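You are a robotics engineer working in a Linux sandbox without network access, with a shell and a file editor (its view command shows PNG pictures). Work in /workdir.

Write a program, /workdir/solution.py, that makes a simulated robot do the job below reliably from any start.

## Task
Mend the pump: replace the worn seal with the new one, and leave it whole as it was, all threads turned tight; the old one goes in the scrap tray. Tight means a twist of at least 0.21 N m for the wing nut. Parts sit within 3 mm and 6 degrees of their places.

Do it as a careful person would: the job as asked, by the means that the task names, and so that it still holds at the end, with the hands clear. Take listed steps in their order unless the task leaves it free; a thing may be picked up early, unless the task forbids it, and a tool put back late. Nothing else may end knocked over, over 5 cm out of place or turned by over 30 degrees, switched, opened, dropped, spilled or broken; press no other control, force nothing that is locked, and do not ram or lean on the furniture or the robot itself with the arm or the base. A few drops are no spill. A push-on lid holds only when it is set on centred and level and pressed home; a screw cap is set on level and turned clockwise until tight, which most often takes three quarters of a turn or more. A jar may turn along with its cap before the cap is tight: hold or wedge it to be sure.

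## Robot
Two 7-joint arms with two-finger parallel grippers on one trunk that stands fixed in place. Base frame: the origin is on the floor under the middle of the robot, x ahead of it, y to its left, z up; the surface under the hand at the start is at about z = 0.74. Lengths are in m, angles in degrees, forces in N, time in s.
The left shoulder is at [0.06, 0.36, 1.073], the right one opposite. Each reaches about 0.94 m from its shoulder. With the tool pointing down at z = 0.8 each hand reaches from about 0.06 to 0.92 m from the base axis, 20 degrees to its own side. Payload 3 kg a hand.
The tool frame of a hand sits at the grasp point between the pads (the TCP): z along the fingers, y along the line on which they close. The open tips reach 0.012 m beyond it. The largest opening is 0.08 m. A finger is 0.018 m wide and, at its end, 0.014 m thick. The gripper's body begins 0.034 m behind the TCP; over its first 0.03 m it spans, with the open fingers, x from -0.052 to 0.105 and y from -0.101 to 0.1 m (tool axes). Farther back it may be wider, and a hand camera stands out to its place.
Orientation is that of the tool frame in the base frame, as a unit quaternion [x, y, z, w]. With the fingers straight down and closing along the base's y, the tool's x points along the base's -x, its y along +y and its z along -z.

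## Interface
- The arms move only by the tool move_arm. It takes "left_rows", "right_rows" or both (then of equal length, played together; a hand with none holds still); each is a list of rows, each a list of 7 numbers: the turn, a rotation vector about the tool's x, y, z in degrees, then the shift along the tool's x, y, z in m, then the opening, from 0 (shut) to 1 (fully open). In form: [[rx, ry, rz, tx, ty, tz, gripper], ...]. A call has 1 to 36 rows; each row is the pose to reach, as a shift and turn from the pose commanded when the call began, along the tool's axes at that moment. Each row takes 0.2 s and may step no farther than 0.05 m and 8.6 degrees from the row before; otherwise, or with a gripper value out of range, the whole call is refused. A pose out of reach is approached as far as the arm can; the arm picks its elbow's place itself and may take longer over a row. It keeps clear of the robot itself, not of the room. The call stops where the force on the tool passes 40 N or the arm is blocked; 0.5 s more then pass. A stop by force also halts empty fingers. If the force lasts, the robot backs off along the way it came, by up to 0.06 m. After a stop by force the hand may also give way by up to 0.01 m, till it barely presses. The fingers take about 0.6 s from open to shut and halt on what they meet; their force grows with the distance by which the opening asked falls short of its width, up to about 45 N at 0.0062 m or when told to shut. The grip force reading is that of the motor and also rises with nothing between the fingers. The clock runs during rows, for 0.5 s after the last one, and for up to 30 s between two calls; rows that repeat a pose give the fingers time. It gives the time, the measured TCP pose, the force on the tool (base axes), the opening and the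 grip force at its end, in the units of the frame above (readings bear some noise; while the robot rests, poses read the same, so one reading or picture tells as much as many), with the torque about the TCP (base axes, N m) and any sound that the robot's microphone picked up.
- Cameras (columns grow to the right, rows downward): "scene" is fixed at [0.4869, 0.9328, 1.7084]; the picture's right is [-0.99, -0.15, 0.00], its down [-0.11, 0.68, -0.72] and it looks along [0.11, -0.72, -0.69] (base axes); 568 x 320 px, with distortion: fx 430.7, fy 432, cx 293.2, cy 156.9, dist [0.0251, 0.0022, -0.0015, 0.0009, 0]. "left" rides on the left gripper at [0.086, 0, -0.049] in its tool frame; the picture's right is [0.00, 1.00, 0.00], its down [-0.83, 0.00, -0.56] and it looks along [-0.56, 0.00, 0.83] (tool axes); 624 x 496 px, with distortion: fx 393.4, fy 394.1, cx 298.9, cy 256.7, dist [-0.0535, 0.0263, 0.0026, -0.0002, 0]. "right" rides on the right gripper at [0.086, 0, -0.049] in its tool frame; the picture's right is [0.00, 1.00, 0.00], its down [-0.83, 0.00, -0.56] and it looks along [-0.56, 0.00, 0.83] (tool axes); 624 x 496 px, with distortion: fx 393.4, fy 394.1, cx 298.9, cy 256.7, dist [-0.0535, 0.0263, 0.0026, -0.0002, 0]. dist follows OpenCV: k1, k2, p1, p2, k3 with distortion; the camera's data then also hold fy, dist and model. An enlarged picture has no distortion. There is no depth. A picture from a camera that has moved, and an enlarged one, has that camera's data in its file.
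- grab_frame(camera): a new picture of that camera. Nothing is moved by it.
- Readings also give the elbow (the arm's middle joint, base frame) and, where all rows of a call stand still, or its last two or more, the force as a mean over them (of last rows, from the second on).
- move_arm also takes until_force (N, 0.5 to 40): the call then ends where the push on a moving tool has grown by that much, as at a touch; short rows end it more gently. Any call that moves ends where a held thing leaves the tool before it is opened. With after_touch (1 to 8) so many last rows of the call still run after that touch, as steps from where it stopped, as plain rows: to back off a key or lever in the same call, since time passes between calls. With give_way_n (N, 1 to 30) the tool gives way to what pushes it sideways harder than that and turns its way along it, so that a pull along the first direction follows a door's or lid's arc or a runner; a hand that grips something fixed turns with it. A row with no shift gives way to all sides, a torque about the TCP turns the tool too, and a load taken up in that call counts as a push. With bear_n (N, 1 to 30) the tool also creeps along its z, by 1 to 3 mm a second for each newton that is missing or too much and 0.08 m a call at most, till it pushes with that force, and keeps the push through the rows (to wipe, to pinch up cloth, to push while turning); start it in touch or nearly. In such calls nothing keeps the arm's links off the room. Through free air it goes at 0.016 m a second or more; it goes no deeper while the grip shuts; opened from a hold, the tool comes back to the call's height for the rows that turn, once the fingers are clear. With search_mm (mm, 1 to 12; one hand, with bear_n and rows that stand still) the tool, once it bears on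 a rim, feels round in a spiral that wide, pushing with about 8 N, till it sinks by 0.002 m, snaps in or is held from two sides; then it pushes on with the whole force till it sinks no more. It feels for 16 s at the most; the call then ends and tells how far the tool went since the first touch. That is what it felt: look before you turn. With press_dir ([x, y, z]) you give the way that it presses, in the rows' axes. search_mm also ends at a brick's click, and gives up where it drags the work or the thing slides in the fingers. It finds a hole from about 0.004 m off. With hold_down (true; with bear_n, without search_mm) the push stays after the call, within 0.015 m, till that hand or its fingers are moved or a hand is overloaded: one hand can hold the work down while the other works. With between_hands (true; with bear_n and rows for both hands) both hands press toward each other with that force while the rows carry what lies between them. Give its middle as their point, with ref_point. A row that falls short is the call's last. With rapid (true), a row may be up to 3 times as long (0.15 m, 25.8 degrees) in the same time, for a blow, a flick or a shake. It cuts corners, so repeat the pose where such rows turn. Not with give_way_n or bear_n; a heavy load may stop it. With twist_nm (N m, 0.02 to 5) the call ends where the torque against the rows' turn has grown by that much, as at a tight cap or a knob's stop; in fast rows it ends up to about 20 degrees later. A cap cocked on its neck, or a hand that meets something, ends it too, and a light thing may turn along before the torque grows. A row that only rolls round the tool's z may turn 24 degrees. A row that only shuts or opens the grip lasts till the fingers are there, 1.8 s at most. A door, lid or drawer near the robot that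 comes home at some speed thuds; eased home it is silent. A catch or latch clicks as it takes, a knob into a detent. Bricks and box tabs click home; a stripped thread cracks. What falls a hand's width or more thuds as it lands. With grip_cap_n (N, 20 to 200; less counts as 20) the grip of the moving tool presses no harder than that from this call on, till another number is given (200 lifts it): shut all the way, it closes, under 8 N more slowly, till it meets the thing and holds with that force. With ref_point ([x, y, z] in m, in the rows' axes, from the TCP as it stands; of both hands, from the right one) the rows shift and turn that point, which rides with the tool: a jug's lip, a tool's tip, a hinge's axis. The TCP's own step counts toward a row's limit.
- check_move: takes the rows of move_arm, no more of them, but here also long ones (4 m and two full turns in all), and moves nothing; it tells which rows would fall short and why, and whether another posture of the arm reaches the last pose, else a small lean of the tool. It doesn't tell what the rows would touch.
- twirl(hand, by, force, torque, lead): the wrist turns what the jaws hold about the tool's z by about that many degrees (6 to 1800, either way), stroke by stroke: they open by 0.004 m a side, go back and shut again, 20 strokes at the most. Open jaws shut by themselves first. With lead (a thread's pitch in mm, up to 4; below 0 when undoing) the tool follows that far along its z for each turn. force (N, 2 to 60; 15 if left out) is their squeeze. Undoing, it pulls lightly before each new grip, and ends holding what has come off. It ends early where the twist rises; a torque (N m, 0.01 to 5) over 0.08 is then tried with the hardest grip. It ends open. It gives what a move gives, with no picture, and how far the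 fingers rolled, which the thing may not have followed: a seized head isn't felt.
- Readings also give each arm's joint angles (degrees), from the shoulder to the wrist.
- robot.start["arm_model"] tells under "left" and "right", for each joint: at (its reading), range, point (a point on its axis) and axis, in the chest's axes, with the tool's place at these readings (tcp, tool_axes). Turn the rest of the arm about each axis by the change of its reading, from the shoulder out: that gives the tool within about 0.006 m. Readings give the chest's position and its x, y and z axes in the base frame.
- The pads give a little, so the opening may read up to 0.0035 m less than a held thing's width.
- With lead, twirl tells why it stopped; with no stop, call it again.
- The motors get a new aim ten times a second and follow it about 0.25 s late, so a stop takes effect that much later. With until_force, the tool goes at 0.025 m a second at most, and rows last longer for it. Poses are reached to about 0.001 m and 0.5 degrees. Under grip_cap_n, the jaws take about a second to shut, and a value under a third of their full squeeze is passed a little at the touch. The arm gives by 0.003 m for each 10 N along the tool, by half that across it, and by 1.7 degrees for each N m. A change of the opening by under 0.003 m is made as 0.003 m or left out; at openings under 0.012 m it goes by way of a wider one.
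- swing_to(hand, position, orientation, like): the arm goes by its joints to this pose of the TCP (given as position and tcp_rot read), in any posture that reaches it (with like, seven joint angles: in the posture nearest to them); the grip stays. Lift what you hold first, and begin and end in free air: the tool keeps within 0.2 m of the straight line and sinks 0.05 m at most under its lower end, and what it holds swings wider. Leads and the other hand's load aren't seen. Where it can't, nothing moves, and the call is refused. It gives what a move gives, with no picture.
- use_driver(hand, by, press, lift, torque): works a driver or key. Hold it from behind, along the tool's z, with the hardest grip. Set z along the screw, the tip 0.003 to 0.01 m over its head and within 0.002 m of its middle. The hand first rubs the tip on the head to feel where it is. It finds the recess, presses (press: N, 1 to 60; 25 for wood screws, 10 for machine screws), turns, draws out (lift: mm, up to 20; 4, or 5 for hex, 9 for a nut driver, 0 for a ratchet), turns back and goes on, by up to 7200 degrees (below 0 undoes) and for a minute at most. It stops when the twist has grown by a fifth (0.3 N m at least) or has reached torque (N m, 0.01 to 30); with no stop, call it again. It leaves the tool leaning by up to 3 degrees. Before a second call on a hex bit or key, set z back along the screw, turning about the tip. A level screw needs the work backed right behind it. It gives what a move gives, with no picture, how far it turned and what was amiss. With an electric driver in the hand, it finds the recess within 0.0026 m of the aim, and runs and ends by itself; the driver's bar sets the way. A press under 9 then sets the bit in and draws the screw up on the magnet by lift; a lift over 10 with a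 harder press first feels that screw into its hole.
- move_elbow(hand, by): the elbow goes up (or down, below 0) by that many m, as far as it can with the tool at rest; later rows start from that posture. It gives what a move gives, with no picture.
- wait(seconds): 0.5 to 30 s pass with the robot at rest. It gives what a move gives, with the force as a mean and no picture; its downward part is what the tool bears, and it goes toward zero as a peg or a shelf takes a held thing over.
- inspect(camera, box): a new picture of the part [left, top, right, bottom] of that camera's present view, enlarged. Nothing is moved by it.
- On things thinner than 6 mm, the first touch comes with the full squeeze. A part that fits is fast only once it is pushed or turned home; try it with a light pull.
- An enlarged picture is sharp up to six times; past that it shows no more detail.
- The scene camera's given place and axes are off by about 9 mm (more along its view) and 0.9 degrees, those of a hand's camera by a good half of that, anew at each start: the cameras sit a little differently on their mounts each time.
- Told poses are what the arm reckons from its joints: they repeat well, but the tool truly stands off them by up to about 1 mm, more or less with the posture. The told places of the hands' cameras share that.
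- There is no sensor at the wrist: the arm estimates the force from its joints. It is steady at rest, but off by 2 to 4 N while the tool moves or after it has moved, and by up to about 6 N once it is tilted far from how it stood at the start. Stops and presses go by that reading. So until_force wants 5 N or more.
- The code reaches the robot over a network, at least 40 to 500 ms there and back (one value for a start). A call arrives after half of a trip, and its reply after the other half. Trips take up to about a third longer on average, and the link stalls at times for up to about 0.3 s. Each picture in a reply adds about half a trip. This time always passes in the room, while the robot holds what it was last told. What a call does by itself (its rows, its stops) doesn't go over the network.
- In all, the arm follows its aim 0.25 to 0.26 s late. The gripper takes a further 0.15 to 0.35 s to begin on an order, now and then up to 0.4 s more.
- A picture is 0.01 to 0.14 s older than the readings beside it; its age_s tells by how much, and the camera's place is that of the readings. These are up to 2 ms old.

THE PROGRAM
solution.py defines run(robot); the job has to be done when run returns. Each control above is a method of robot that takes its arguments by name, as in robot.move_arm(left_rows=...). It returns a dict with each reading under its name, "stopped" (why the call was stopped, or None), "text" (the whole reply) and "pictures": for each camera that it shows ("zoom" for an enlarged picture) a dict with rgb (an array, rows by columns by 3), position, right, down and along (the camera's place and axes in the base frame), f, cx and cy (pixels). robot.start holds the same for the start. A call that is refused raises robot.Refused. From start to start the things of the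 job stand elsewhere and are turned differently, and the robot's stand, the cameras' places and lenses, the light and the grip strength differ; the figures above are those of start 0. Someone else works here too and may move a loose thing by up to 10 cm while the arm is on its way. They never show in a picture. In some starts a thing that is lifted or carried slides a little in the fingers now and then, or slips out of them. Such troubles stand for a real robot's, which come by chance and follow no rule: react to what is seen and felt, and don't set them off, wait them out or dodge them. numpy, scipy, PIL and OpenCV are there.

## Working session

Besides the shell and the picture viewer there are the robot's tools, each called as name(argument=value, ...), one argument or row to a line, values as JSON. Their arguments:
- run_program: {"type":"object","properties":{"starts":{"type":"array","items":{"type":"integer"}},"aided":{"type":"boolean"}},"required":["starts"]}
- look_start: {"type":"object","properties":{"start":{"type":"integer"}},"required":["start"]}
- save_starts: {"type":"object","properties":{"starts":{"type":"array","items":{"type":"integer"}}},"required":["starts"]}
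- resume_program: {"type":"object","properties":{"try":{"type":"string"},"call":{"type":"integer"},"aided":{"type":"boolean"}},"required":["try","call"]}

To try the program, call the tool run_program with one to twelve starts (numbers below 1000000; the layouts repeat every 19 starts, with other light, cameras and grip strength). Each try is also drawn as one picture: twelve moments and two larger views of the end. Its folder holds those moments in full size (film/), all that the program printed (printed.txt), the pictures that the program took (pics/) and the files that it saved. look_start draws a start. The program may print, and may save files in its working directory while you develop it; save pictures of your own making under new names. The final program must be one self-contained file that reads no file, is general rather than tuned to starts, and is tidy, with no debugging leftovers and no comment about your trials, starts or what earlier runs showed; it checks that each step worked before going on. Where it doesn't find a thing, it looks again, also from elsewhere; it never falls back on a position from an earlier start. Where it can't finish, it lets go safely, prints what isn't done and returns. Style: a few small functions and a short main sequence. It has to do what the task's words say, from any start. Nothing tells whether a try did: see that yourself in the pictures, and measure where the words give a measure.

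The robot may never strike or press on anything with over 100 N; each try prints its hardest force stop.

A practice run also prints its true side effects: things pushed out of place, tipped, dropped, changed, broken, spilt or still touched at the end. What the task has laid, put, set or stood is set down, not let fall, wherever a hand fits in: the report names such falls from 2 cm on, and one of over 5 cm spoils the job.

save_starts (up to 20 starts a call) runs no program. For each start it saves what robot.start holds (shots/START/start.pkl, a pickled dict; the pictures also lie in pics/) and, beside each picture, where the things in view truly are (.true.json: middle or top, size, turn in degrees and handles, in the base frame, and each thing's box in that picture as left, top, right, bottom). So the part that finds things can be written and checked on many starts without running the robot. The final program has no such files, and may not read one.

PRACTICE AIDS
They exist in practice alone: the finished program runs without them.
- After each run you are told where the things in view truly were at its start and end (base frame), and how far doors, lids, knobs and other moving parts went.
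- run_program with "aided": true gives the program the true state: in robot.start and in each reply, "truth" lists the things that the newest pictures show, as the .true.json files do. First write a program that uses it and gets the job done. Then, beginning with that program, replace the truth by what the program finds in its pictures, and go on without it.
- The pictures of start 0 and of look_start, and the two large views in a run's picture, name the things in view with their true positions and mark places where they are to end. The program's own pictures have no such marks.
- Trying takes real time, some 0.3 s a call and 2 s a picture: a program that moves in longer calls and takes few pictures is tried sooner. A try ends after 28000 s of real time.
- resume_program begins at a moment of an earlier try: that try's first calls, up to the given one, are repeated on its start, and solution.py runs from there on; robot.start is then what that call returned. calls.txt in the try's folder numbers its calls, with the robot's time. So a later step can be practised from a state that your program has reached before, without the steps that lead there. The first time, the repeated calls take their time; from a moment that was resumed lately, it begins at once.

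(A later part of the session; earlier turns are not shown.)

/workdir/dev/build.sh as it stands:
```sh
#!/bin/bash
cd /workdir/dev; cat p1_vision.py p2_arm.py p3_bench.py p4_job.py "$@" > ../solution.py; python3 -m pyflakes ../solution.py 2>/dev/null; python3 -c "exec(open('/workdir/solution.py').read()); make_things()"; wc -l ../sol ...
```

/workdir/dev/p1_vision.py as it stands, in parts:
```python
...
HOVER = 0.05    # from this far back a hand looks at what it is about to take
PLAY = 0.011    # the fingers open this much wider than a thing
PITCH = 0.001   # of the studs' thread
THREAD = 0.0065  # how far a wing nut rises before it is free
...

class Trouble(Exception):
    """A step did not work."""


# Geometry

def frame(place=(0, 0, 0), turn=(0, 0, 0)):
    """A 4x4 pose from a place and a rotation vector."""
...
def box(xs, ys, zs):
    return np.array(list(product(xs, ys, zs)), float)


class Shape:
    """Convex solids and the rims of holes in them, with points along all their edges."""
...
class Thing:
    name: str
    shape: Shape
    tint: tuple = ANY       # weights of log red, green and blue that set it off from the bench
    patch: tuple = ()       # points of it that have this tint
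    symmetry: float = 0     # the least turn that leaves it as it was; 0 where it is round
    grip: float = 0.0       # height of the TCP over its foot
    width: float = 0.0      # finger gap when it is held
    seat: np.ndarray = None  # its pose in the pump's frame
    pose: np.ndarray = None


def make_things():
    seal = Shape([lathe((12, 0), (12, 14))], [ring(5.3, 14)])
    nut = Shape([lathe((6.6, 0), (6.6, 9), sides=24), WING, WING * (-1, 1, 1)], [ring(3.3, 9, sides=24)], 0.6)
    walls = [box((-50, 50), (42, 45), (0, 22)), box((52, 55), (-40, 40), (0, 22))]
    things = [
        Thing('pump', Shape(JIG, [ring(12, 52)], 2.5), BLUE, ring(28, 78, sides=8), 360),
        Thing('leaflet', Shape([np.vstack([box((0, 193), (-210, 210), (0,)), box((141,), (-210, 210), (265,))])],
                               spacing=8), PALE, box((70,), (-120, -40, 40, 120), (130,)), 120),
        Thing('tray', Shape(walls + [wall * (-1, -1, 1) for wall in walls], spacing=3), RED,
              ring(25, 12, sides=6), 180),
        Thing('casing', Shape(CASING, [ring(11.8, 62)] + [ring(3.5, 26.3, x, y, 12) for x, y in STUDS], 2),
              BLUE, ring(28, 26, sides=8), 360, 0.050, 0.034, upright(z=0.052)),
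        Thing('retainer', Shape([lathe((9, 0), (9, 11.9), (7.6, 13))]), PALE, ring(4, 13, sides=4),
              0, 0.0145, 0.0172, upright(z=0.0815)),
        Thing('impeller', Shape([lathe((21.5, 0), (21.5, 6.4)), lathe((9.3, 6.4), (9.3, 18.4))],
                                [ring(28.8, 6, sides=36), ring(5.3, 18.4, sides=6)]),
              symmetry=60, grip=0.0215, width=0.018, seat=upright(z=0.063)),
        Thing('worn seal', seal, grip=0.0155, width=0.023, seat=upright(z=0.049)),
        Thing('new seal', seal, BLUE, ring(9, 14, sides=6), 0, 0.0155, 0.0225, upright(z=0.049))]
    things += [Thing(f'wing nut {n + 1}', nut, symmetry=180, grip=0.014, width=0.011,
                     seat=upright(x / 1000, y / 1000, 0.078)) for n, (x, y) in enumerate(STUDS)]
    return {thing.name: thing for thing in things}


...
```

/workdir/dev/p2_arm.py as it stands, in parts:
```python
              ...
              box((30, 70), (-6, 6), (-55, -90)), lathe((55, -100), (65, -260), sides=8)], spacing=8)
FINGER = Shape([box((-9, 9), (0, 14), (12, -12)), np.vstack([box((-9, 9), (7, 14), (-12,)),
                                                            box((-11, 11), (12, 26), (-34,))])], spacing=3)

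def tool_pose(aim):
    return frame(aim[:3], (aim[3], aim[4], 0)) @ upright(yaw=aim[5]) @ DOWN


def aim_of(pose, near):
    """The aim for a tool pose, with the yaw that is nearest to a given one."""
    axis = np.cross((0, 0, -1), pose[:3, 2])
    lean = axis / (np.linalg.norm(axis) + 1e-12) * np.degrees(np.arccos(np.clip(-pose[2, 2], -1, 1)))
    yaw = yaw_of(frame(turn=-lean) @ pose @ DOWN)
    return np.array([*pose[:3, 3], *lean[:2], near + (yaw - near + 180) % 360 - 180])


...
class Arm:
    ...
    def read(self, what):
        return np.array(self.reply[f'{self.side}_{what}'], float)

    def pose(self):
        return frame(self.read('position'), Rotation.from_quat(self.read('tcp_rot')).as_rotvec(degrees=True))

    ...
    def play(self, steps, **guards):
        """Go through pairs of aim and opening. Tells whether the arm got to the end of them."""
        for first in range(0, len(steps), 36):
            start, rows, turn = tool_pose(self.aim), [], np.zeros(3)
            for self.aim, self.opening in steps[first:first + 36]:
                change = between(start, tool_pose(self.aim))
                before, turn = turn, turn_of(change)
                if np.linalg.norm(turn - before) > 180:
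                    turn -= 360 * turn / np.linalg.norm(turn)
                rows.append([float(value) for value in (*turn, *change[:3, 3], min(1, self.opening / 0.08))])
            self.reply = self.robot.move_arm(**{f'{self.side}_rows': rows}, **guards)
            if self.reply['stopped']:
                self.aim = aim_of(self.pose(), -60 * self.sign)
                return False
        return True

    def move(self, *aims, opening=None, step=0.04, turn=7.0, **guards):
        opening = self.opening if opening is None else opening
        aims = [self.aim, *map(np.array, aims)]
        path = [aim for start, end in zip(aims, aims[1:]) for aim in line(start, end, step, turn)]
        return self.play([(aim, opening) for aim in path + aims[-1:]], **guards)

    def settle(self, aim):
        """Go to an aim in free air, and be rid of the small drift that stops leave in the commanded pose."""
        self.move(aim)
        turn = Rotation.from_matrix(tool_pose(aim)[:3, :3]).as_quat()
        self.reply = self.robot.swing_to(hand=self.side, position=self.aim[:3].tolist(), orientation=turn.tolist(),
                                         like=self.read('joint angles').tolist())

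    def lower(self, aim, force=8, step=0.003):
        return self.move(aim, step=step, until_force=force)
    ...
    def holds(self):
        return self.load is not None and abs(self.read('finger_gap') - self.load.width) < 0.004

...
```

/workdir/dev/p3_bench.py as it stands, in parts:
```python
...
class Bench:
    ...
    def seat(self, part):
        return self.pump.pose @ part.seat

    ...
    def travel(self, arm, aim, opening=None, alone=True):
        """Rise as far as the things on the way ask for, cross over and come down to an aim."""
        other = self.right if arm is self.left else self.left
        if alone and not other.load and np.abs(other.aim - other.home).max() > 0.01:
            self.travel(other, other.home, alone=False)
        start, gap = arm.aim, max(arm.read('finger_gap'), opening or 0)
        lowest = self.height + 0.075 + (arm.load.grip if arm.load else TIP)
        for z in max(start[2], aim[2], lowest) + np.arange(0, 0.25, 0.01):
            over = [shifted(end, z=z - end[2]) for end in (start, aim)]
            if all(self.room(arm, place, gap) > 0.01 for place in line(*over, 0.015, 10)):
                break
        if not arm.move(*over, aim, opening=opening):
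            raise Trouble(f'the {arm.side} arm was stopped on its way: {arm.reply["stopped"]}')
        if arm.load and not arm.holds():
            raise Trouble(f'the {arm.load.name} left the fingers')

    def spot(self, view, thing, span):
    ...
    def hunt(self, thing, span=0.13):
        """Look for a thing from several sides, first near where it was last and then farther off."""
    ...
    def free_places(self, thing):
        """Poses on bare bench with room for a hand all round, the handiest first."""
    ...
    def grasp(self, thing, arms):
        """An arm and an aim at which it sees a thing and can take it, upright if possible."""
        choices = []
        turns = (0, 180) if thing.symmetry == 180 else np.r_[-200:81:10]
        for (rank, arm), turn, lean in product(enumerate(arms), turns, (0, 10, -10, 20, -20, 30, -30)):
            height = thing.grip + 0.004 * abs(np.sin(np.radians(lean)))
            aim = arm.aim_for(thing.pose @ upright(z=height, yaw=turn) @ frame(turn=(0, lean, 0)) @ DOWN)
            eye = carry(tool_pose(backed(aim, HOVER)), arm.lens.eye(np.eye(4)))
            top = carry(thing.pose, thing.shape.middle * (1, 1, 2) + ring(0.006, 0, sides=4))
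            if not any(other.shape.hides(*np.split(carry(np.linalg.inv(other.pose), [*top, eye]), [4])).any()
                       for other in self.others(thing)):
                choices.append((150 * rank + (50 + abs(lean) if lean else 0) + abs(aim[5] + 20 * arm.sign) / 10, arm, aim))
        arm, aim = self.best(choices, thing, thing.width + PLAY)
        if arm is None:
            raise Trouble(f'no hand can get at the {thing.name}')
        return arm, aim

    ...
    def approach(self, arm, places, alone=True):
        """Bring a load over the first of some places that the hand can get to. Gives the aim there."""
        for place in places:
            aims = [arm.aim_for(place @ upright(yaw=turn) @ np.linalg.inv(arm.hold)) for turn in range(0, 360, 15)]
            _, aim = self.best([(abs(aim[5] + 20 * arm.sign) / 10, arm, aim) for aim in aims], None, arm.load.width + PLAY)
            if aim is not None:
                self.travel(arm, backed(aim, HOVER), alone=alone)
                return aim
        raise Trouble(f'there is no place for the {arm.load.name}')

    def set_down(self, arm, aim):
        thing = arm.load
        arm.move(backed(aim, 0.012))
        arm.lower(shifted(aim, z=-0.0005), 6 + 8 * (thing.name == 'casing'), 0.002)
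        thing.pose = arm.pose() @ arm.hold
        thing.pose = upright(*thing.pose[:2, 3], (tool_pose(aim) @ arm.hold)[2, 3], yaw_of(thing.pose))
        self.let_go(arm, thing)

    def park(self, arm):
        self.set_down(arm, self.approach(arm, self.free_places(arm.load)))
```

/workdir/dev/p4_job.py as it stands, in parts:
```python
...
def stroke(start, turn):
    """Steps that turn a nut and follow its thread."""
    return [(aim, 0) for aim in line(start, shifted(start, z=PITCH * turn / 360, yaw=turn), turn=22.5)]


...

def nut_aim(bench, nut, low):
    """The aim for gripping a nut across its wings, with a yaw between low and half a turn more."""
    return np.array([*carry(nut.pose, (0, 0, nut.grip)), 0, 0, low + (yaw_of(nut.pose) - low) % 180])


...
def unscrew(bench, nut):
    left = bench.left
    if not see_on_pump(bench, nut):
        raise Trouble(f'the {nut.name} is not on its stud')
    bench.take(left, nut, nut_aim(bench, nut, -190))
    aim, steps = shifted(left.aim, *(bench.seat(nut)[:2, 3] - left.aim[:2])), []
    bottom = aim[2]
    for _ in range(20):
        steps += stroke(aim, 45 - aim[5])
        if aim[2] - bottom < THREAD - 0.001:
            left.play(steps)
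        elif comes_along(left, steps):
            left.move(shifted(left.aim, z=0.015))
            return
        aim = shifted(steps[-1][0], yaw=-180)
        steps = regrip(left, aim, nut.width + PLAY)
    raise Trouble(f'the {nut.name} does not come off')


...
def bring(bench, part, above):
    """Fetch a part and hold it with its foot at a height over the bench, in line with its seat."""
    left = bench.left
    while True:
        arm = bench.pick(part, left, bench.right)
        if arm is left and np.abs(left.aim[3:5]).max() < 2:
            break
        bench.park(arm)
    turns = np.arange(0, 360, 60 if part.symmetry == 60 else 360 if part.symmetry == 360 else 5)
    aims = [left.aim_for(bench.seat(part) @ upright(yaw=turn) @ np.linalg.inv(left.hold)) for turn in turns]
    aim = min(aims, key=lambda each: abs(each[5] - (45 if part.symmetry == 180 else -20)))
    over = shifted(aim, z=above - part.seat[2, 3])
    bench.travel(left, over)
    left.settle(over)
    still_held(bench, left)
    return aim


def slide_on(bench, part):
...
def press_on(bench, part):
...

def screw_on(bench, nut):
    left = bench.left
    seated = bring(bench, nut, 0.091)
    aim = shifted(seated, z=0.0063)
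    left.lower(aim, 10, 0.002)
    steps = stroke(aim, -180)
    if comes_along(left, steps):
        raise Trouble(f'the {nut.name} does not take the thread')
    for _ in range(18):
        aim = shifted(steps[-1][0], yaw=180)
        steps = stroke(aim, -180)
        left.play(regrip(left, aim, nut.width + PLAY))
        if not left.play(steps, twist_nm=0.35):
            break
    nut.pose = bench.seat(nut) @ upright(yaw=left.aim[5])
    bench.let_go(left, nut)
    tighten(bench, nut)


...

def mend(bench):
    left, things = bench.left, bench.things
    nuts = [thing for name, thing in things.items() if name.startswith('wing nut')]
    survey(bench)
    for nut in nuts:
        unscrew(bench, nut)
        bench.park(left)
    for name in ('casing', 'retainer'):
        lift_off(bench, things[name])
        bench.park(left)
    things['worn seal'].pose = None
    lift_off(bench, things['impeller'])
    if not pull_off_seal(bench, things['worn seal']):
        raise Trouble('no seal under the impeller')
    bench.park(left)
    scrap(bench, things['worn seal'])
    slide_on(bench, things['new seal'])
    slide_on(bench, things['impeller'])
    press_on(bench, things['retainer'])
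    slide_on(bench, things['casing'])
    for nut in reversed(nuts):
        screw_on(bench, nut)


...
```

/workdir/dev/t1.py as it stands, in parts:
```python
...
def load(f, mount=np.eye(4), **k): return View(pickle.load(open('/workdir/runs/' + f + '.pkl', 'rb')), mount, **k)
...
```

run_program(
  starts=[0],
  aided=true,
)

```text
start 0: the program ran to its end; ended at 308 s after 92 calls; force stops 5, the hardest at 40 N; side effects: none; picture: runs/027_start0/film.png
truly, at the start (base frame, m): new seal middle [0.571, -0.064, 0.747], turned 117.0 degrees; three eared casing middle [0.676, 0.16, 0.823], turned -90.0 degrees; impeller retainer middle [0.675, 0.16, 0.828], turned -90.0 degrees; wing nut middle [0.726, 0.16, 0.826], turned -90.0 degrees; wing nut middle [0.653, 0.206, 0.826], turned -90.0 degrees; wing nut middle [0.653, 0.114, 0.826], turned -90.0 degrees; scrap top [0.723, 0.007, 0.744], turned -88.0 degrees; scrap tray middle [0.723, 0.007, 0.751], turned -88.0 degrees; leaflet middle [0.931, 0.111, 0.873], turned -102.0 degrees
truly, at the end (base frame, m): new seal middle [0.571, -0.064, 0.747], turned 117.0 degrees; three eared casing middle [0.676, 0.16, 0.823], turned -90.0 degrees; impeller retainer middle [0.675, 0.16, 0.828], turned -90.0 degrees; wing nut middle [0.726, 0.16, 0.826], turned -90.0 degrees; wing nut middle [0.494, 0.259, 0.748], turned -15.0 degrees; wing nut middle [0.587, 0.264, 0.748], turned 6.0 degrees; scrap top [0.723, 0.007, 0.744], turned -88.0 degrees; scrap tray middle [0.723, 0.007, 0.751], turned -88.0 degrees; leaflet middle [0.931, 0.111, 0.873], turned -102.0 degrees
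89.8] F [-2.1, -0.1, -0.6] Tz 0.13 gap 0.0218  
  73 swing err [0.2 0.4 0.3] 
  74 220s l move<lower<take n9 [0.6541 0.1133 0.8318] [ -0.2  -0.  -89.8] F [-0.1, -0.7, 0.2] Tz 0.09 gap 0.0218  
  75 222s l grip<take<unscrew n2 [0.6536 0.1133 0.8319] [ -0.2  -0.  -89.8] F [-1.3, -0.1, 0.4] Tz 0.09 gap 0.0109  
    76 spot wing nut 2 span 0.004 agree 0.59 [0.6537 0.1134 0.8178] yaw -89.6 moved [ 0.  -0.1  0. ]
  77 225s l unscrew<mend<run n6 [0.6541 0.1141 0.8321] [-0.1 -0.  45. ] F [-2.0, 0.9, 0.2] Tz 0.13 gap 0.0109  
  78 232s l unscrew<mend<run n23 [0.6538 0.1138 0.8322] [-0.1 -0.  45. ] F [-1.6, -0.4, 0.3] Tz 0.19 gap 0.0109  
  79 238s l unscrew<mend<run n23 [0.6536 0.1138 0.8333] [-0.1  0.1 45. ] F [-0.7, -1.5, 0.2] Tz 0.05 gap 0.0109  
  80 245s l unscrew<mend<run n23 [0.6537 0.1136 0.8339] [ 0.1 -0.2 45. ] F [-1.5, 0.6, 0.1] Tz 0.05 gap 0.0109  
  81 251s l unscrew<mend<run n23 [0.6539 0.1138 0.8341] [ 0.  -0.1 45.3] F [-1.1, 0.8, 0.3] Tz 0.07 gap 0.0109  
  82 257s l unscrew<mend<run n23 [0.6539 0.114  0.8345] [ 0.  -0.1 45.3] F [0.3, -0.5, -0.5] Tz 0.15 gap 0.0109  
  83 264s l unscrew<mend<run n23 [0.6541 0.1141 0.8349] [-0.1  0.1 45. ] F [-1.9, 0.2, 0.2] Tz 0.2 gap 0.0109  
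  84 270s l unscrew<mend<run n23 [0.6539 0.1141 0.8352] [-0.   0.1 45. ] F [-2.1, -1.2, 0.4] Tz 0.07 gap 0.0109  
  85 277s l unscrew<mend<run n23 [0.6536 0.1139 0.8357] [-0.1 -0.  45. ] F [-0.4, -1.9, 0.1] Tz 0.15 gap 0.0109  
  86 283s l unscrew<mend<run n23 [0.6538 0.1138 0.8371] [ 0.  -0.1 44.9] F [-1.3, -1.0, -0.4] Tz -0.03 gap 0.0109  
  87 289s l unscrew<mend<run n23 [0.6537 0.1137 0.8375] [-0.2 -0.2 45.3] F [0.1, -2.1, -1.4] Tz 0.15 gap 0.0109  
  88 296s l unscrew<mend<run n23 [0.6538 0.1139 0.8379] [-0.2 -0.2 45. ] F [-0.8, 1.0, -1.2] Tz 0.13 gap 0.0109  
  89 302s l comes_along<unscrew<mend n24 [0.6539 0.1135 0.8435] [-0.1 -0.  45. ] F [-0.7, -0.5, -0.6] Tz 0.13 gap 0.0109  
  90 304s l move<unscrew<mend n2 [0.6541 0.1141 0.8576] [-0.1 -0.  45. ] F [-1.3, -1.3, -1.0] Tz 0.04 gap 0.0109  
  91 306s l move<travel<approach n13 [0.573  0.2987 0.8776] [ 0.1 -0.3 -3.7] F [-1.0, -0.9, 0.3] Tz 0.23 gap 0.0 thud stopped in row 9 (left hand): the held thing left the tool; the commanded pose is now the measured one
Not finished: the left arm was stopped on its way: stopped in row 9 (left hand): the held thing left the tool; the commanded pose is now the measured one
  92 308s r move<travel<run n4 [ 0.3592 -0.4196  1.08  ] [ 0.1 -0.  -0.2] F [-1.0, 1.2, 2.3] Tz 0.01 gap 0.08
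```

```bash
cd /workdir; cut -c1-220 runs/027_start0/printed.txt | sed -n 20,90p
```

```text
    26 spot leaflet span 0.330 agree 0.98 [0.8422 0.1315 0.7398] yaw -11.9 moved [ 17.  -28.3   0. ]
    26 spot tray span 0.330 agree 0.59 [0.7241 0.0071 0.7398] yaw 90.0 moved [  48.9 -152.7    0. ]
    26 spot tray span 0.330 agree 0.61 [0.7227 0.0067 0.7398] yaw -87.4 moved [  47.5 -153.2    0. ]
    26 spot tray span 0.330 agree 0.59 [0.7225 0.0069 0.7398] yaw -87.4 moved [  47.3 -153.     0. ]
    26 spot new seal span 0.330 agree 0.87 [ 0.5711 -0.0651  0.7398] yaw 0.0 moved [-104.1 -225.     0. ]
    26 spot new seal span 0.330 agree 0.89 [ 0.5713 -0.0648  0.7398] yaw 0.0 moved [-103.9 -224.6    0. ]
    26 spot new seal span 0.330 agree 0.37 [0.6149 0.2278 0.7398] yaw 0.0 moved [-60.3  67.9   0. ]
  27 74s l move<travel<travel n18 [0.3598 0.4199 1.0797] [-0.2 -0.1  0. ] F [-1.3, -0.1, -1.5] Tz 0.14 gap 0.0218  
  28 79s r move<travel<survey n19 [ 0.6257 -0.0099  0.9593] [ 0.1  0.1 80. ] F [0.5, 2.1, -1.4] Tz -0.07 gap 0.08  
  30 82s r move<travel<survey n8 [0.5353 0.0603 0.9598] [ 0.  -0.1 50.1] F [1.3, 0.8, 1.0] Tz -0.05 gap 0.08  
  32 85s r move<travel<survey n8 [0.5354 0.0596 0.9602] [ 0.1 -0.2 14.9] F [1.9, 1.4, 0.0] Tz -0.1 gap 0.08  
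    calib [0.6752 0.1598 0.7398] yaw 0.01 mount [ 0.5223 -3.4725 -5.2739] [ 0.2843 -0.1475  0.0425] [0.63 0.62 0.62]
  34 91s r move<travel<travel n19 [ 0.3595 -0.4195  1.0797] [ 0.1 -0.  -0.2] F [-0.6, -0.5, 1.3] Tz -0.08 gap 0.08  
  35 96s l move<travel<see_on_pump n17 [0.6536 0.206  0.8813] [  0.    0.2 -20. ] F [-0.1, -0.2, -1.3] Tz 0.05 gap 0.0218  
    36 spot wing nut 1 span 0.004 agree 0.43 [0.6536 0.2061 0.8178] yaw -90.2 moved [-0.  0.  0.]
  37 100s l move<travel<take n14 [0.6536 0.206  0.8813] [  0.   0. -90.] F [-0.5, -0.8, -0.9] Tz 0.05 gap 0.0218  
    38 spot wing nut 1 span 0.008 agree 0.68 [0.6535 0.2061 0.8178] yaw -90.3 moved [-0.1  0.1  0. ]
  39 103s l move<settle<take n2 [0.6538 0.2065 0.8541] [  0.1   0.1 -90. ] F [0.0, -1.3, -0.6] Tz 0.12 gap 0.0218  
  40 swing err [0.2 0.4 0.3] 
  41 106s l move<lower<take n9 [0.6534 0.206  0.8314] [  0.1   0.1 -90. ] F [0.3, 0.0, -0.4] Tz 0.13 gap 0.0218  
  42 108s l grip<take<unscrew n2 [0.6534 0.2059 0.8315] [  0.    0.  -90.5] F [0.2, -0.2, 0.1] Tz 0.15 gap 0.0109  
    43 spot wing nut 1 span 0.004 agree 0.50 [0.6534 0.2064 0.8178] yaw -89.9 moved [-0.1  0.3  0. ]
  44 111s l unscrew<mend<run n7 [0.6535 0.2063 0.8319] [ 0.  -0.1 45. ] F [0.0, 0.8, 1.2] Tz 0.04 gap 0.0109  
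  45 117s l unscrew<mend<run n23 [0.6526 0.2052 0.8343] [-0.1  0.2 44.6] F [-5.3, -0.4, 6.1] Tz 0.01 gap 0.0109  
  46 124s l unscrew<mend<run n23 [0.6531 0.206  0.8346] [ 0.1 -0.1 44.8] F [-0.8, 1.3, 2.9] Tz 0.13 gap 0.0109  
  47 125s l unscrew<mend<run n23 [0.6532 0.2063 0.8346] [ 0.   0.  44.7] F [-2.7, 2.4, 5.3] Tz 0.18 gap 0.0179  stopped in row 2 (left hand): the force on the tool passed its limit at 40 N (the readings are from after th
  48 127s l unscrew<mend<run n23 [0.6531 0.2072 0.8352] [-0.3 -0.2 44.7] F [-3.2, 2.6, 2.7] Tz 0.13 gap 0.0215  stopped in row 2 (left hand): the force on the tool passed its limit at 40 N (the readings are from after th
  49 133s l unscrew<mend<run n23 [0.6528 0.2052 0.836 ] [ 0.5  0.3 44.8] F [-5.6, 1.0, 5.7] Tz 0.01 gap 0.0109  
  50 134s l unscrew<mend<run n23 [0.653  0.2072 0.836 ] [ 0.1  0.  44.8] F [-0.2, 1.5, -0.3] Tz 0.08 gap 0.0199  stopped in row 2 (left hand): the force on the tool passed its limit at 40 N (the readings are from after t
  51 141s l unscrew<mend<run n23 [0.6533 0.2059 0.8367] [ 0.5  0.3 45.2] F [-1.7, 3.8, 2.5] Tz 0.1 gap 0.0109  
  52 147s l unscrew<mend<run n23 [0.6539 0.2067 0.8383] [ 0.4  0.4 45. ] F [-1.8, 3.0, 5.7] Tz 0.14 gap 0.0105  
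  53 153s l unscrew<mend<run n23 [0.6535 0.2062 0.8379] [ 0.3  0.4 44.9] F [-2.5, 4.4, 3.2] Tz 0.1 gap 0.0109  
  54 155s l unscrew<mend<run n23 [0.6533 0.2062 0.8378] [ 0.3  0.2 44.8] F [-2.8, 1.7, 2.2] Tz 0.02 gap 0.0215  stopped in row 2 (left hand): the force on the tool passed its limit at 40 N (the readings are from after th
  55 156s l unscrew<mend<run n23 [0.6536 0.2062 0.8386] [ 0.4  0.  44.8] F [-4.1, 2.9, 2.8] Tz 0.04 gap 0.0218  stopped in row 2 (left hand): the force on the tool passed its limit at 40 N (the readings are from after th
  56 162s l comes_along<unscrew<mend n24 [0.6539 0.2067 0.8381] [-0.   0.1 44.9] F [5.5, 0.0, -9.1] Tz 0.11 gap 0.0109  
  57 169s l comes_along<unscrew<mend n24 [0.6541 0.2068 0.839 ] [-0.   0.1 45. ] F [3.5, 1.2, -8.4] Tz 0.19 gap 0.0109  
  58 175s l comes_along<unscrew<mend n24 [0.6539 0.2066 0.8389] [ 0.2  0.2 45.3] F [4.3, 1.9, -9.8] Tz 0.21 gap 0.0109  
  59 182s l comes_along<unscrew<mend n24 [0.6542 0.2068 0.8389] [-0.   0.4 45.4] F [3.5, 1.6, -9.5] Tz 0.18 gap 0.0109  
  60 189s l comes_along<unscrew<mend n24 [0.6542 0.2069 0.8398] [-0.   0.4 45.2] F [4.3, 1.1, -8.6] Tz 0.09 gap 0.0109  
  61 195s l comes_along<unscrew<mend n24 [0.6535 0.2052 0.8447] [-0.1  0.2 44.9] F [0.0, 0.0, -0.8] Tz 0.19 gap 0.0109  
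  62 197s l move<unscrew<mend n2 [0.6536 0.2053 0.8589] [-0.1  0.3 44.8] F [-0.8, 0.5, -1.4] Tz 0.15 gap 0.0109  
  63 200s l move<travel<approach n13 [0.4953 0.2591 0.8032] [  0.    0.3 -15.4] F [-0.7, -0.2, -1.9] Tz 0.12 gap 0.0109  
  64 201s l move<set_down<park n2 [0.4954 0.259  0.7655] [  0.    0.3 -15.3] F [-0.7, -0.2, -0.8] Tz 0.16 gap 0.0109  
  65 204s l move<lower<set_down n8 [0.4956 0.2591 0.7559] [  0.    0.3 -15.3] F [-0.3, -0.3, -0.3] Tz 0.27 gap 0.0109  stopped in row 7 (left hand): the force on the tool changed by as much as was asked; the commanded po
  66 205s l grip<let_go<set_down n2 [0.4957 0.2591 0.7559] [  0.    0.3 -15.3] F [-0.4, -0.2, -0.1] Tz 0.27 gap 0.0218  
  67 206s l move<let_go<set_down n3 [0.4952 0.259  0.8055] [  0.    0.3 -15.3] F [-0.5, 0.2, -0.9] Tz 0.07 gap 0.0218  
  68 209s l move<travel<see_on_pump n10 [0.6526 0.1127 0.8819] [  0.1  -0.1 -20.5] F [-0.5, 1.2, -1.3] Tz 0.13 gap 0.0218  
    69 spot wing nut 2 span 0.004 agree 0.43 [0.6537 0.1136 0.8178] yaw -88.0 moved [-0.  0.  0.]
  70 214s l move<travel<take n13 [0.6524 0.1132 0.8823] [ -0.2  -0.  -88.2] F [-0.9, -0.1, -0.6] Tz 0.15 gap 0.0218  
    71 spot wing nut 2 span 0.008 agree 0.63 [0.6536 0.1135 0.8178] yaw -89.6 moved [-0.  -0.1  0. ]
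  72 216s l move<settle<take n2 [0.6522 0.1131 0.854 ] [ -0.2  -0.  -89.8] F [-2.1, -0.1, -0.6] Tz 0.13 gap 0.0218  
  73 swing err [0.2 0.4 0.3] 
  74 220s l move<lower<take n9 [0.6541 0.1133 0.8318] [ -0.2  -0.  -89.8] F [-0.1, -0.7, 0.2] Tz 0.09 gap 0.0218  
  75 222s l grip<take<unscrew n2 [0.6536 0.1133 0.8319] [ -0.2  -0.  -89.8] F [-1.3, -0.1, 0.4] Tz 0.09 gap 0.0109  
    76 spot wing nut 2 span 0.004 agree 0.59 [0.6537 0.1134 0.8178] yaw -89.6 moved [ 0.  -0.1  0. ]
  77 225s l unscrew<mend<run n6 [0.6541 0.1141 0.8321] [-0.1 -0.  45. ] F [-2.0, 0.9, 0.2] Tz 0.13 gap 0.0109  
  78 232s l unscrew<mend<run n23 [0.6538 0.1138 0.8322] [-0.1 -0.  45. ] F [-1.6, -0.4, 0.3] Tz 0.19 gap 0.0109  
  79 238s l unscrew<mend<run n23 [0.6536 0.1138 0.8333] [-0.1  0.1 45. ] F [-0.7, -1.5, 0.2] Tz 0.05 gap 0.0109  
  80 245s l unscrew<mend<run n23 [0.6537 0.1136 0.8339] [ 0.1 -0.2 45. ] F [-1.5, 0.6, 0.1] Tz 0.05 gap 0.0109  
  81 251s l unscrew<mend<run n23 [0.6539 0.1138 0.8341] [ 0.  -0.1 45.3] F [-1.1, 0.8, 0.3] Tz 0.07 gap 0.0109  
  82 257s l unscrew<mend<run n23 [0.6539 0.114  0.8345] [ 0.  -0.1 45.3] F [0.3, -0.5, -0.5] Tz 0.15 gap 0.0109  
  83 264s l unscrew<mend<run n23 [0.6541 0.1141 0.8349] [-0.1  0.1 45. ] F [-1.9, 0.2, 0.2] Tz 0.2 gap 0.0109  
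  84 270s l unscrew<mend<run n23 [0.6539 0.1141 0.8352] [-0.   0.1 45. ] F [-2.1, -1.2, 0.4] Tz 0.07 gap 0.0109  
  85 277s l unscrew<mend<run n23 [0.6536 0.1139 0.8357] [-0.1 -0.  45. ] F [-0.4, -1.9, 0.1] Tz 0.15 gap 0.0109  
  86 283s l unscrew<mend<run n23 [0.6538 0.1138 0.8371] [ 0.  -0.1 44.9] F [-1.3, -1.0, -0.4] Tz -0.03 gap 0.0109  
  87 289s l unscrew<mend<run n23 [0.6537 0.1137 0.8375] [-0.2 -0.2 45.3] F [0.1, -2.1, -1.4] Tz 0.15 gap 0.0109  
  88 296s l unscrew<mend<run n23 [0.6538 0.1139 0.8379] [-0.2 -0.2 45. ] F [-0.8, 1.0, -1.2] Tz 0.13 gap 0.0109  
  89 302s l comes_along<unscrew<mend n24 [0.6539 0.1135 0.8435] [-0.1 -0.  45. ] F [-0.7, -0.5, -0.6] Tz 0.13 gap 0.0109  
  90 304s l move<unscrew<mend n2 [0.6541 0.1141 0.8576] [-0.1 -0.  45. ] F [-1.3, -1.3, -1.0] Tz 0.04 gap 0.0109  
  91 306s l move<travel<approach n13 [0.573  0.2987 0.8776] [ 0.1 -0.3 -3.7] F [-1.0, -0.9, 0.3] Tz 0.23 gap 0.0 thud stopped in row 9 (left hand): the held thing left the tool; the commanded pose is now the measured one
Not finished: the left arm was stopped on its way: stopped in row 9 (left hand): the held thing left the tool; the commanded pose is now the measured one
```

View /workdir/runs/027_start0/film.png

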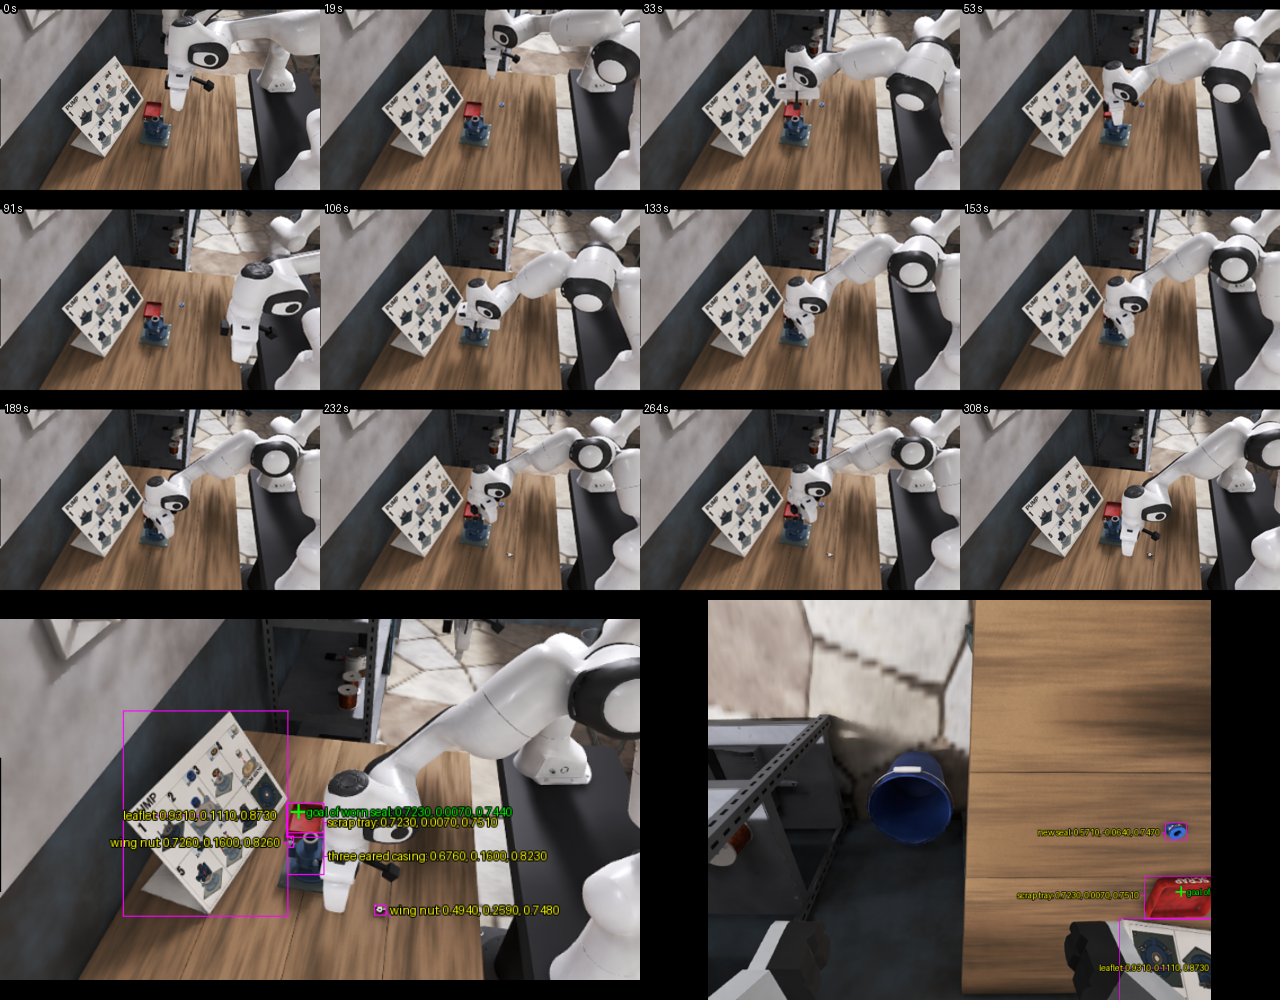

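```bash
cd /workdir/dev; python3 - <<'EOF'
s=open('p1_vision.py').read()
s=s.replace("PLAY = 0.011    # the fingers open this much wider than a thing\n","")
s=s.replace('''    seat: np.ndarray = None  # its pose in the pump's frame
''','''    seat: np.ndarray = None  # its pose in the pump's frame
    play: float = 0.011     # the fingers open this much wider to take it
''').replace('''    pose: np.ndarray = None

''','''    pose: np.ndarray = None

    @property
    def opening(self):
        return self.width + self.play

''',1)
s=s.replace("symmetry=180, grip=0.014, width=0.011,","symmetry=180, grip=0.014, width=0.011, play=0.0055,")
s=s.replace('''class Trouble(Exception):
    """A step did not work."""
''','''class Trouble(Exception):
    """A step did not work."""


class Dropped(Trouble):
    """A thing has left the fingers."""
''')
open('p1_vision.py','w').write(s)

s=open('p2_arm.py').read()
a=s.index("FINGER = "); b=s.index("def tool_pose")
s=s[:a]+'''FINGER = Shape([np.vstack([box((-9, 9), (0, 14), (12,)), box((-10, 10), (0, 20.5), (-12,))]),
                np.vstack([box((-10, 10), (7, 20.5), (-12,)), box((-11, 11), (12, 26.5), (-34,))])], spacing=3)


'''+s[b:]
s=s.replace('''            if self.reply['stopped']:
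                self.aim = aim_of(self.pose(), -60 * self.sign)
                return False
        return True
''','''            if self.reply['stopped']:
                self.aim = aim_of(self.pose(), -60 * self.sign)
            self.check_load()
            if self.reply['stopped']:
                return False
        return True

    def check_load(self):
        if self.load and self.opening == 0 and self.read('finger_gap') < self.load.width / 2:
            thing, self.load = self.load, None
            thing.pose = self.pose() @ self.hold
            raise Dropped(f'the {thing.name} left the fingers')
''')
s=s.replace('''like=self.read('joint angles').tolist())
''','''like=self.read('joint angles').tolist())
        self.check_load()
''')
open('p2_arm.py','w').write(s)

s=open('p3_bench.py').read()
s=s.replace("thing.width + PLAY","thing.opening").replace("arm.load.width + PLAY","arm.load.opening")
s=s.replace('''        if arm.load and not arm.holds():
            raise Trouble(f'the {arm.load.name} left the fingers')
''','')
s=s.replace('''        self.set_down(arm, self.approach(arm, self.free_places(arm.load)))''','''        thing = arm.load
        try:
            self.set_down(arm, self.approach(arm, self.free_places(thing)))
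        except Dropped as trouble:
            print(trouble)
            self.hunt(thing)''')
open('p3_bench.py','w').write(s)

s=open('p4_job.py').read()
s=s.replace("nut.width + PLAY","nut.opening")
s=s.replace('''def nut_aim(''','''def stroke_end(nut):
    """The higher yaw of a nut's strokes: there the fingers open past the casing's neck, not against it."""
    outward = np.degrees(np.arctan2(nut.seat[1, 3], nut.seat[0, 3]))
    return np.clip((outward + 60) % 180 - 60, -20, 80)


def nut_aim(''')
s=s.replace("stroke(aim, 45 - aim[5])","stroke(aim, stroke_end(nut) - aim[5])").replace("nut_aim(bench, nut, -190)","nut_aim(bench, nut, stroke_end(nut) - 200)")
s=s.replace("(45 if part.symmetry == 180 else -20)","(stroke_end(part) if part.symmetry == 180 else -20)")
s=s.replace('''def mend(bench):''','''def persist(step, bench, part):
    for tries_left in reversed(range(4)):
        try:
            return step(bench, part)
        except Dropped as trouble:
            if not tries_left:
                raise
            print(trouble)
            bench.hunt(part)


def mend(bench):''')
s=s.replace("    slide_on(bench, things['new seal'])","    persist(slide_on, bench, things['new seal'])").replace("    slide_on(bench, things['impeller'])","    persist(slide_on, bench, things['impeller'])").replace("    press_on(bench, things['retainer'])","    persist(press_on, bench, things['retainer'])").replace("    slide_on(bench, things['casing'])","    persist(slide_on, bench, things['casing'])").replace("        screw_on(bench, nut)","        persist(screw_on, bench, nut)")
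open('p4_job.py','w').write(s)
EOF
grep -n PLAY p*.py; ./build.sh p9_log.py
```

```text
p9_log.py:8:REPLAY = None
p9_log.py:18:        self.old = _read('/workdir/runs/' + REPLAY[0])[:REPLAY[1] + 1] if REPLAY else []
1007 ../solution.py
```

run_program(
  starts=[0],
  aided=true,
)

```text
start 0: the program ran to its end; ended at 484 s after 150 calls; force stops 0; side effects: none; picture: runs/028_start0/film.png
truly, at the start (base frame, m): new seal middle [0.571, -0.064, 0.747], turned 117.0 degrees; three eared casing middle [0.676, 0.16, 0.823], turned -90.0 degrees; impeller retainer middle [0.675, 0.16, 0.828], turned -90.0 degrees; wing nut middle [0.726, 0.16, 0.826], turned -90.0 degrees; wing nut middle [0.653, 0.206, 0.826], turned -90.0 degrees; wing nut middle [0.653, 0.114, 0.826], turned -90.0 degrees; scrap top [0.723, 0.007, 0.744], turned -88.0 degrees; scrap tray middle [0.723, 0.007, 0.751], turned -88.0 degrees; leaflet middle [0.931, 0.111, 0.873], turned -102.0 degrees
truly, at the end (base frame, m): new seal middle [0.571, -0.064, 0.747], turned 117.0 degrees; vaned impeller middle [0.675, 0.16, 0.812], turned -90.0 degrees; three eared casing middle [0.416, 0.06, 0.771], turned -91.0 degrees; impeller retainer middle [0.474, 0.32, 0.747], turned -88.0 degrees; wing nut middle [0.495, 0.2, 0.748], turned -15.0 degrees; wing nut middle [0.494, 0.26, 0.748], turned -15.0 degrees; wing nut middle [0.555, 0.339, 0.748], turned -15.0 degrees; scrap top [0.723, 0.007, 0.744], turned -88.0 degrees
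24  
  130 444s l move<set_down<park n2 [0.4155 0.06   0.8021] [ -0.2   0.3 -19.3] F [0.4, 0.4, -7.3] Tz 0.13 gap 0.0324  
  131 447s l move<lower<set_down n8 [0.4158 0.0603 0.7906] [ -0.1   0.1 -19.3] F [-1.9, -0.1, -1.3] Tz 0.1 gap 0.0324  
  132 449s l grip<let_go<set_down n2 [0.4156 0.0604 0.7906] [ -0.1   0.1 -19.3] F [-1.1, 0.2, 1.0] Tz 0.07 gap 0.0452  
  133 450s l move<let_go<set_down n3 [0.4157 0.0605 0.8394] [ -0.1   0.1 -19.3] F [-1.2, -0.4, 0.1] Tz 0.06 gap 0.0452  
  134 453s l move<travel<take n11 [0.6748 0.1599 0.8856] [  0.1  -0.  -20. ] F [-1.8, 0.0, 0.0] Tz 0.08 gap 0.0285  
    135 spot retainer span 0.008 agree 0.79 [0.6758 0.16   0.8213] yaw -0.0 moved [0.5 0.2 0. ]
  136 455s l move<settle<take n2 [0.676  0.1596 0.8578] [  0.2  -0.2 -19.9] F [-1.2, 0.3, 1.0] Tz 0.06 gap 0.0285  
  137 swing err [ 0.1 -0.7 -0.2] 
  138 459s l move<lower<take n9 [0.6763 0.1597 0.8355] [  0.2  -0.2 -20. ] F [-1.2, 0.6, 1.0] Tz 0.2 gap 0.0285  
  139 460s l grip<take<lift_off n2 [0.6763 0.1596 0.8356] [  0.1  -0.1 -20. ] F [-1.1, 0.4, 0.9] Tz 0.16 gap 0.0164  
    140 spot retainer span 0.004 agree 0.60 [0.6763 0.1596 0.8213] yaw -0.0 moved [ 0.6 -0.4  0. ]
  141 463s l move<lift_off<mend n7 [0.6756 0.1601 0.8569] [  0.2  -0.2 -20. ] F [-1.9, 0.2, -1.4] Tz 0.05 gap 0.0164 pop 
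  142 466s l move<travel<approach n11 [0.4757 0.3202 0.8042] [  0.2  -0.2 -20. ] F [-0.9, 0.5, 0.0] Tz 0.15 gap 0.0164  
  143 468s l move<set_down<park n2 [0.4755 0.3199 0.7656] [  0.2  -0.2 -20. ] F [-0.3, 1.3, 0.1] Tz 0.21 gap 0.0164  
  144 470s l move<lower<set_down n8 [0.4751 0.32   0.7547] [  0.2  -0.2 -20. ] F [-2.3, 1.2, 0.9] Tz 0.18 gap 0.0164  stopped in row 8 (left hand): the force on the tool changed by as much as was asked; the commanded pose now li
  145 472s l grip<let_go<set_down n2 [0.4752 0.32   0.7547] [  0.2  -0.2 -20. ] F [-2.5, 1.0, 0.8] Tz 0.17 gap 0.0285  
  146 473s l move<let_go<set_down n3 [0.4752 0.32   0.8046] [  0.2  -0.2 -19.9] F [-0.2, -0.1, -0.2] Tz -0.01 gap 0.0285  
  147 476s l move<travel<take n11 [0.6754 0.16   0.8738] [ -0.1   0.1 -19.9] F [-0.6, 0.6, -1.6] Tz 0.1 gap 0.0285  
    148 spot impeller span 0.008 agree 0.29 [0.6746 0.1603 0.8028] yaw -7.1 moved [-0.7  0.4  0. ]
Not finished: the impeller is not where it was
  149 482s l move<travel<run n19 [0.3603 0.4205 1.0796] [ 0.2 -0.1 -0.1] F [-0.4, -0.9, -1.6] Tz 0.09 gap 0.0285  
  150 484s r move<travel<run n4 [ 0.3598 -0.419   1.0803] [0.1 0.2 0.1] F [1.1, -0.1, 1.6] Tz -0.04 gap 0.08
```

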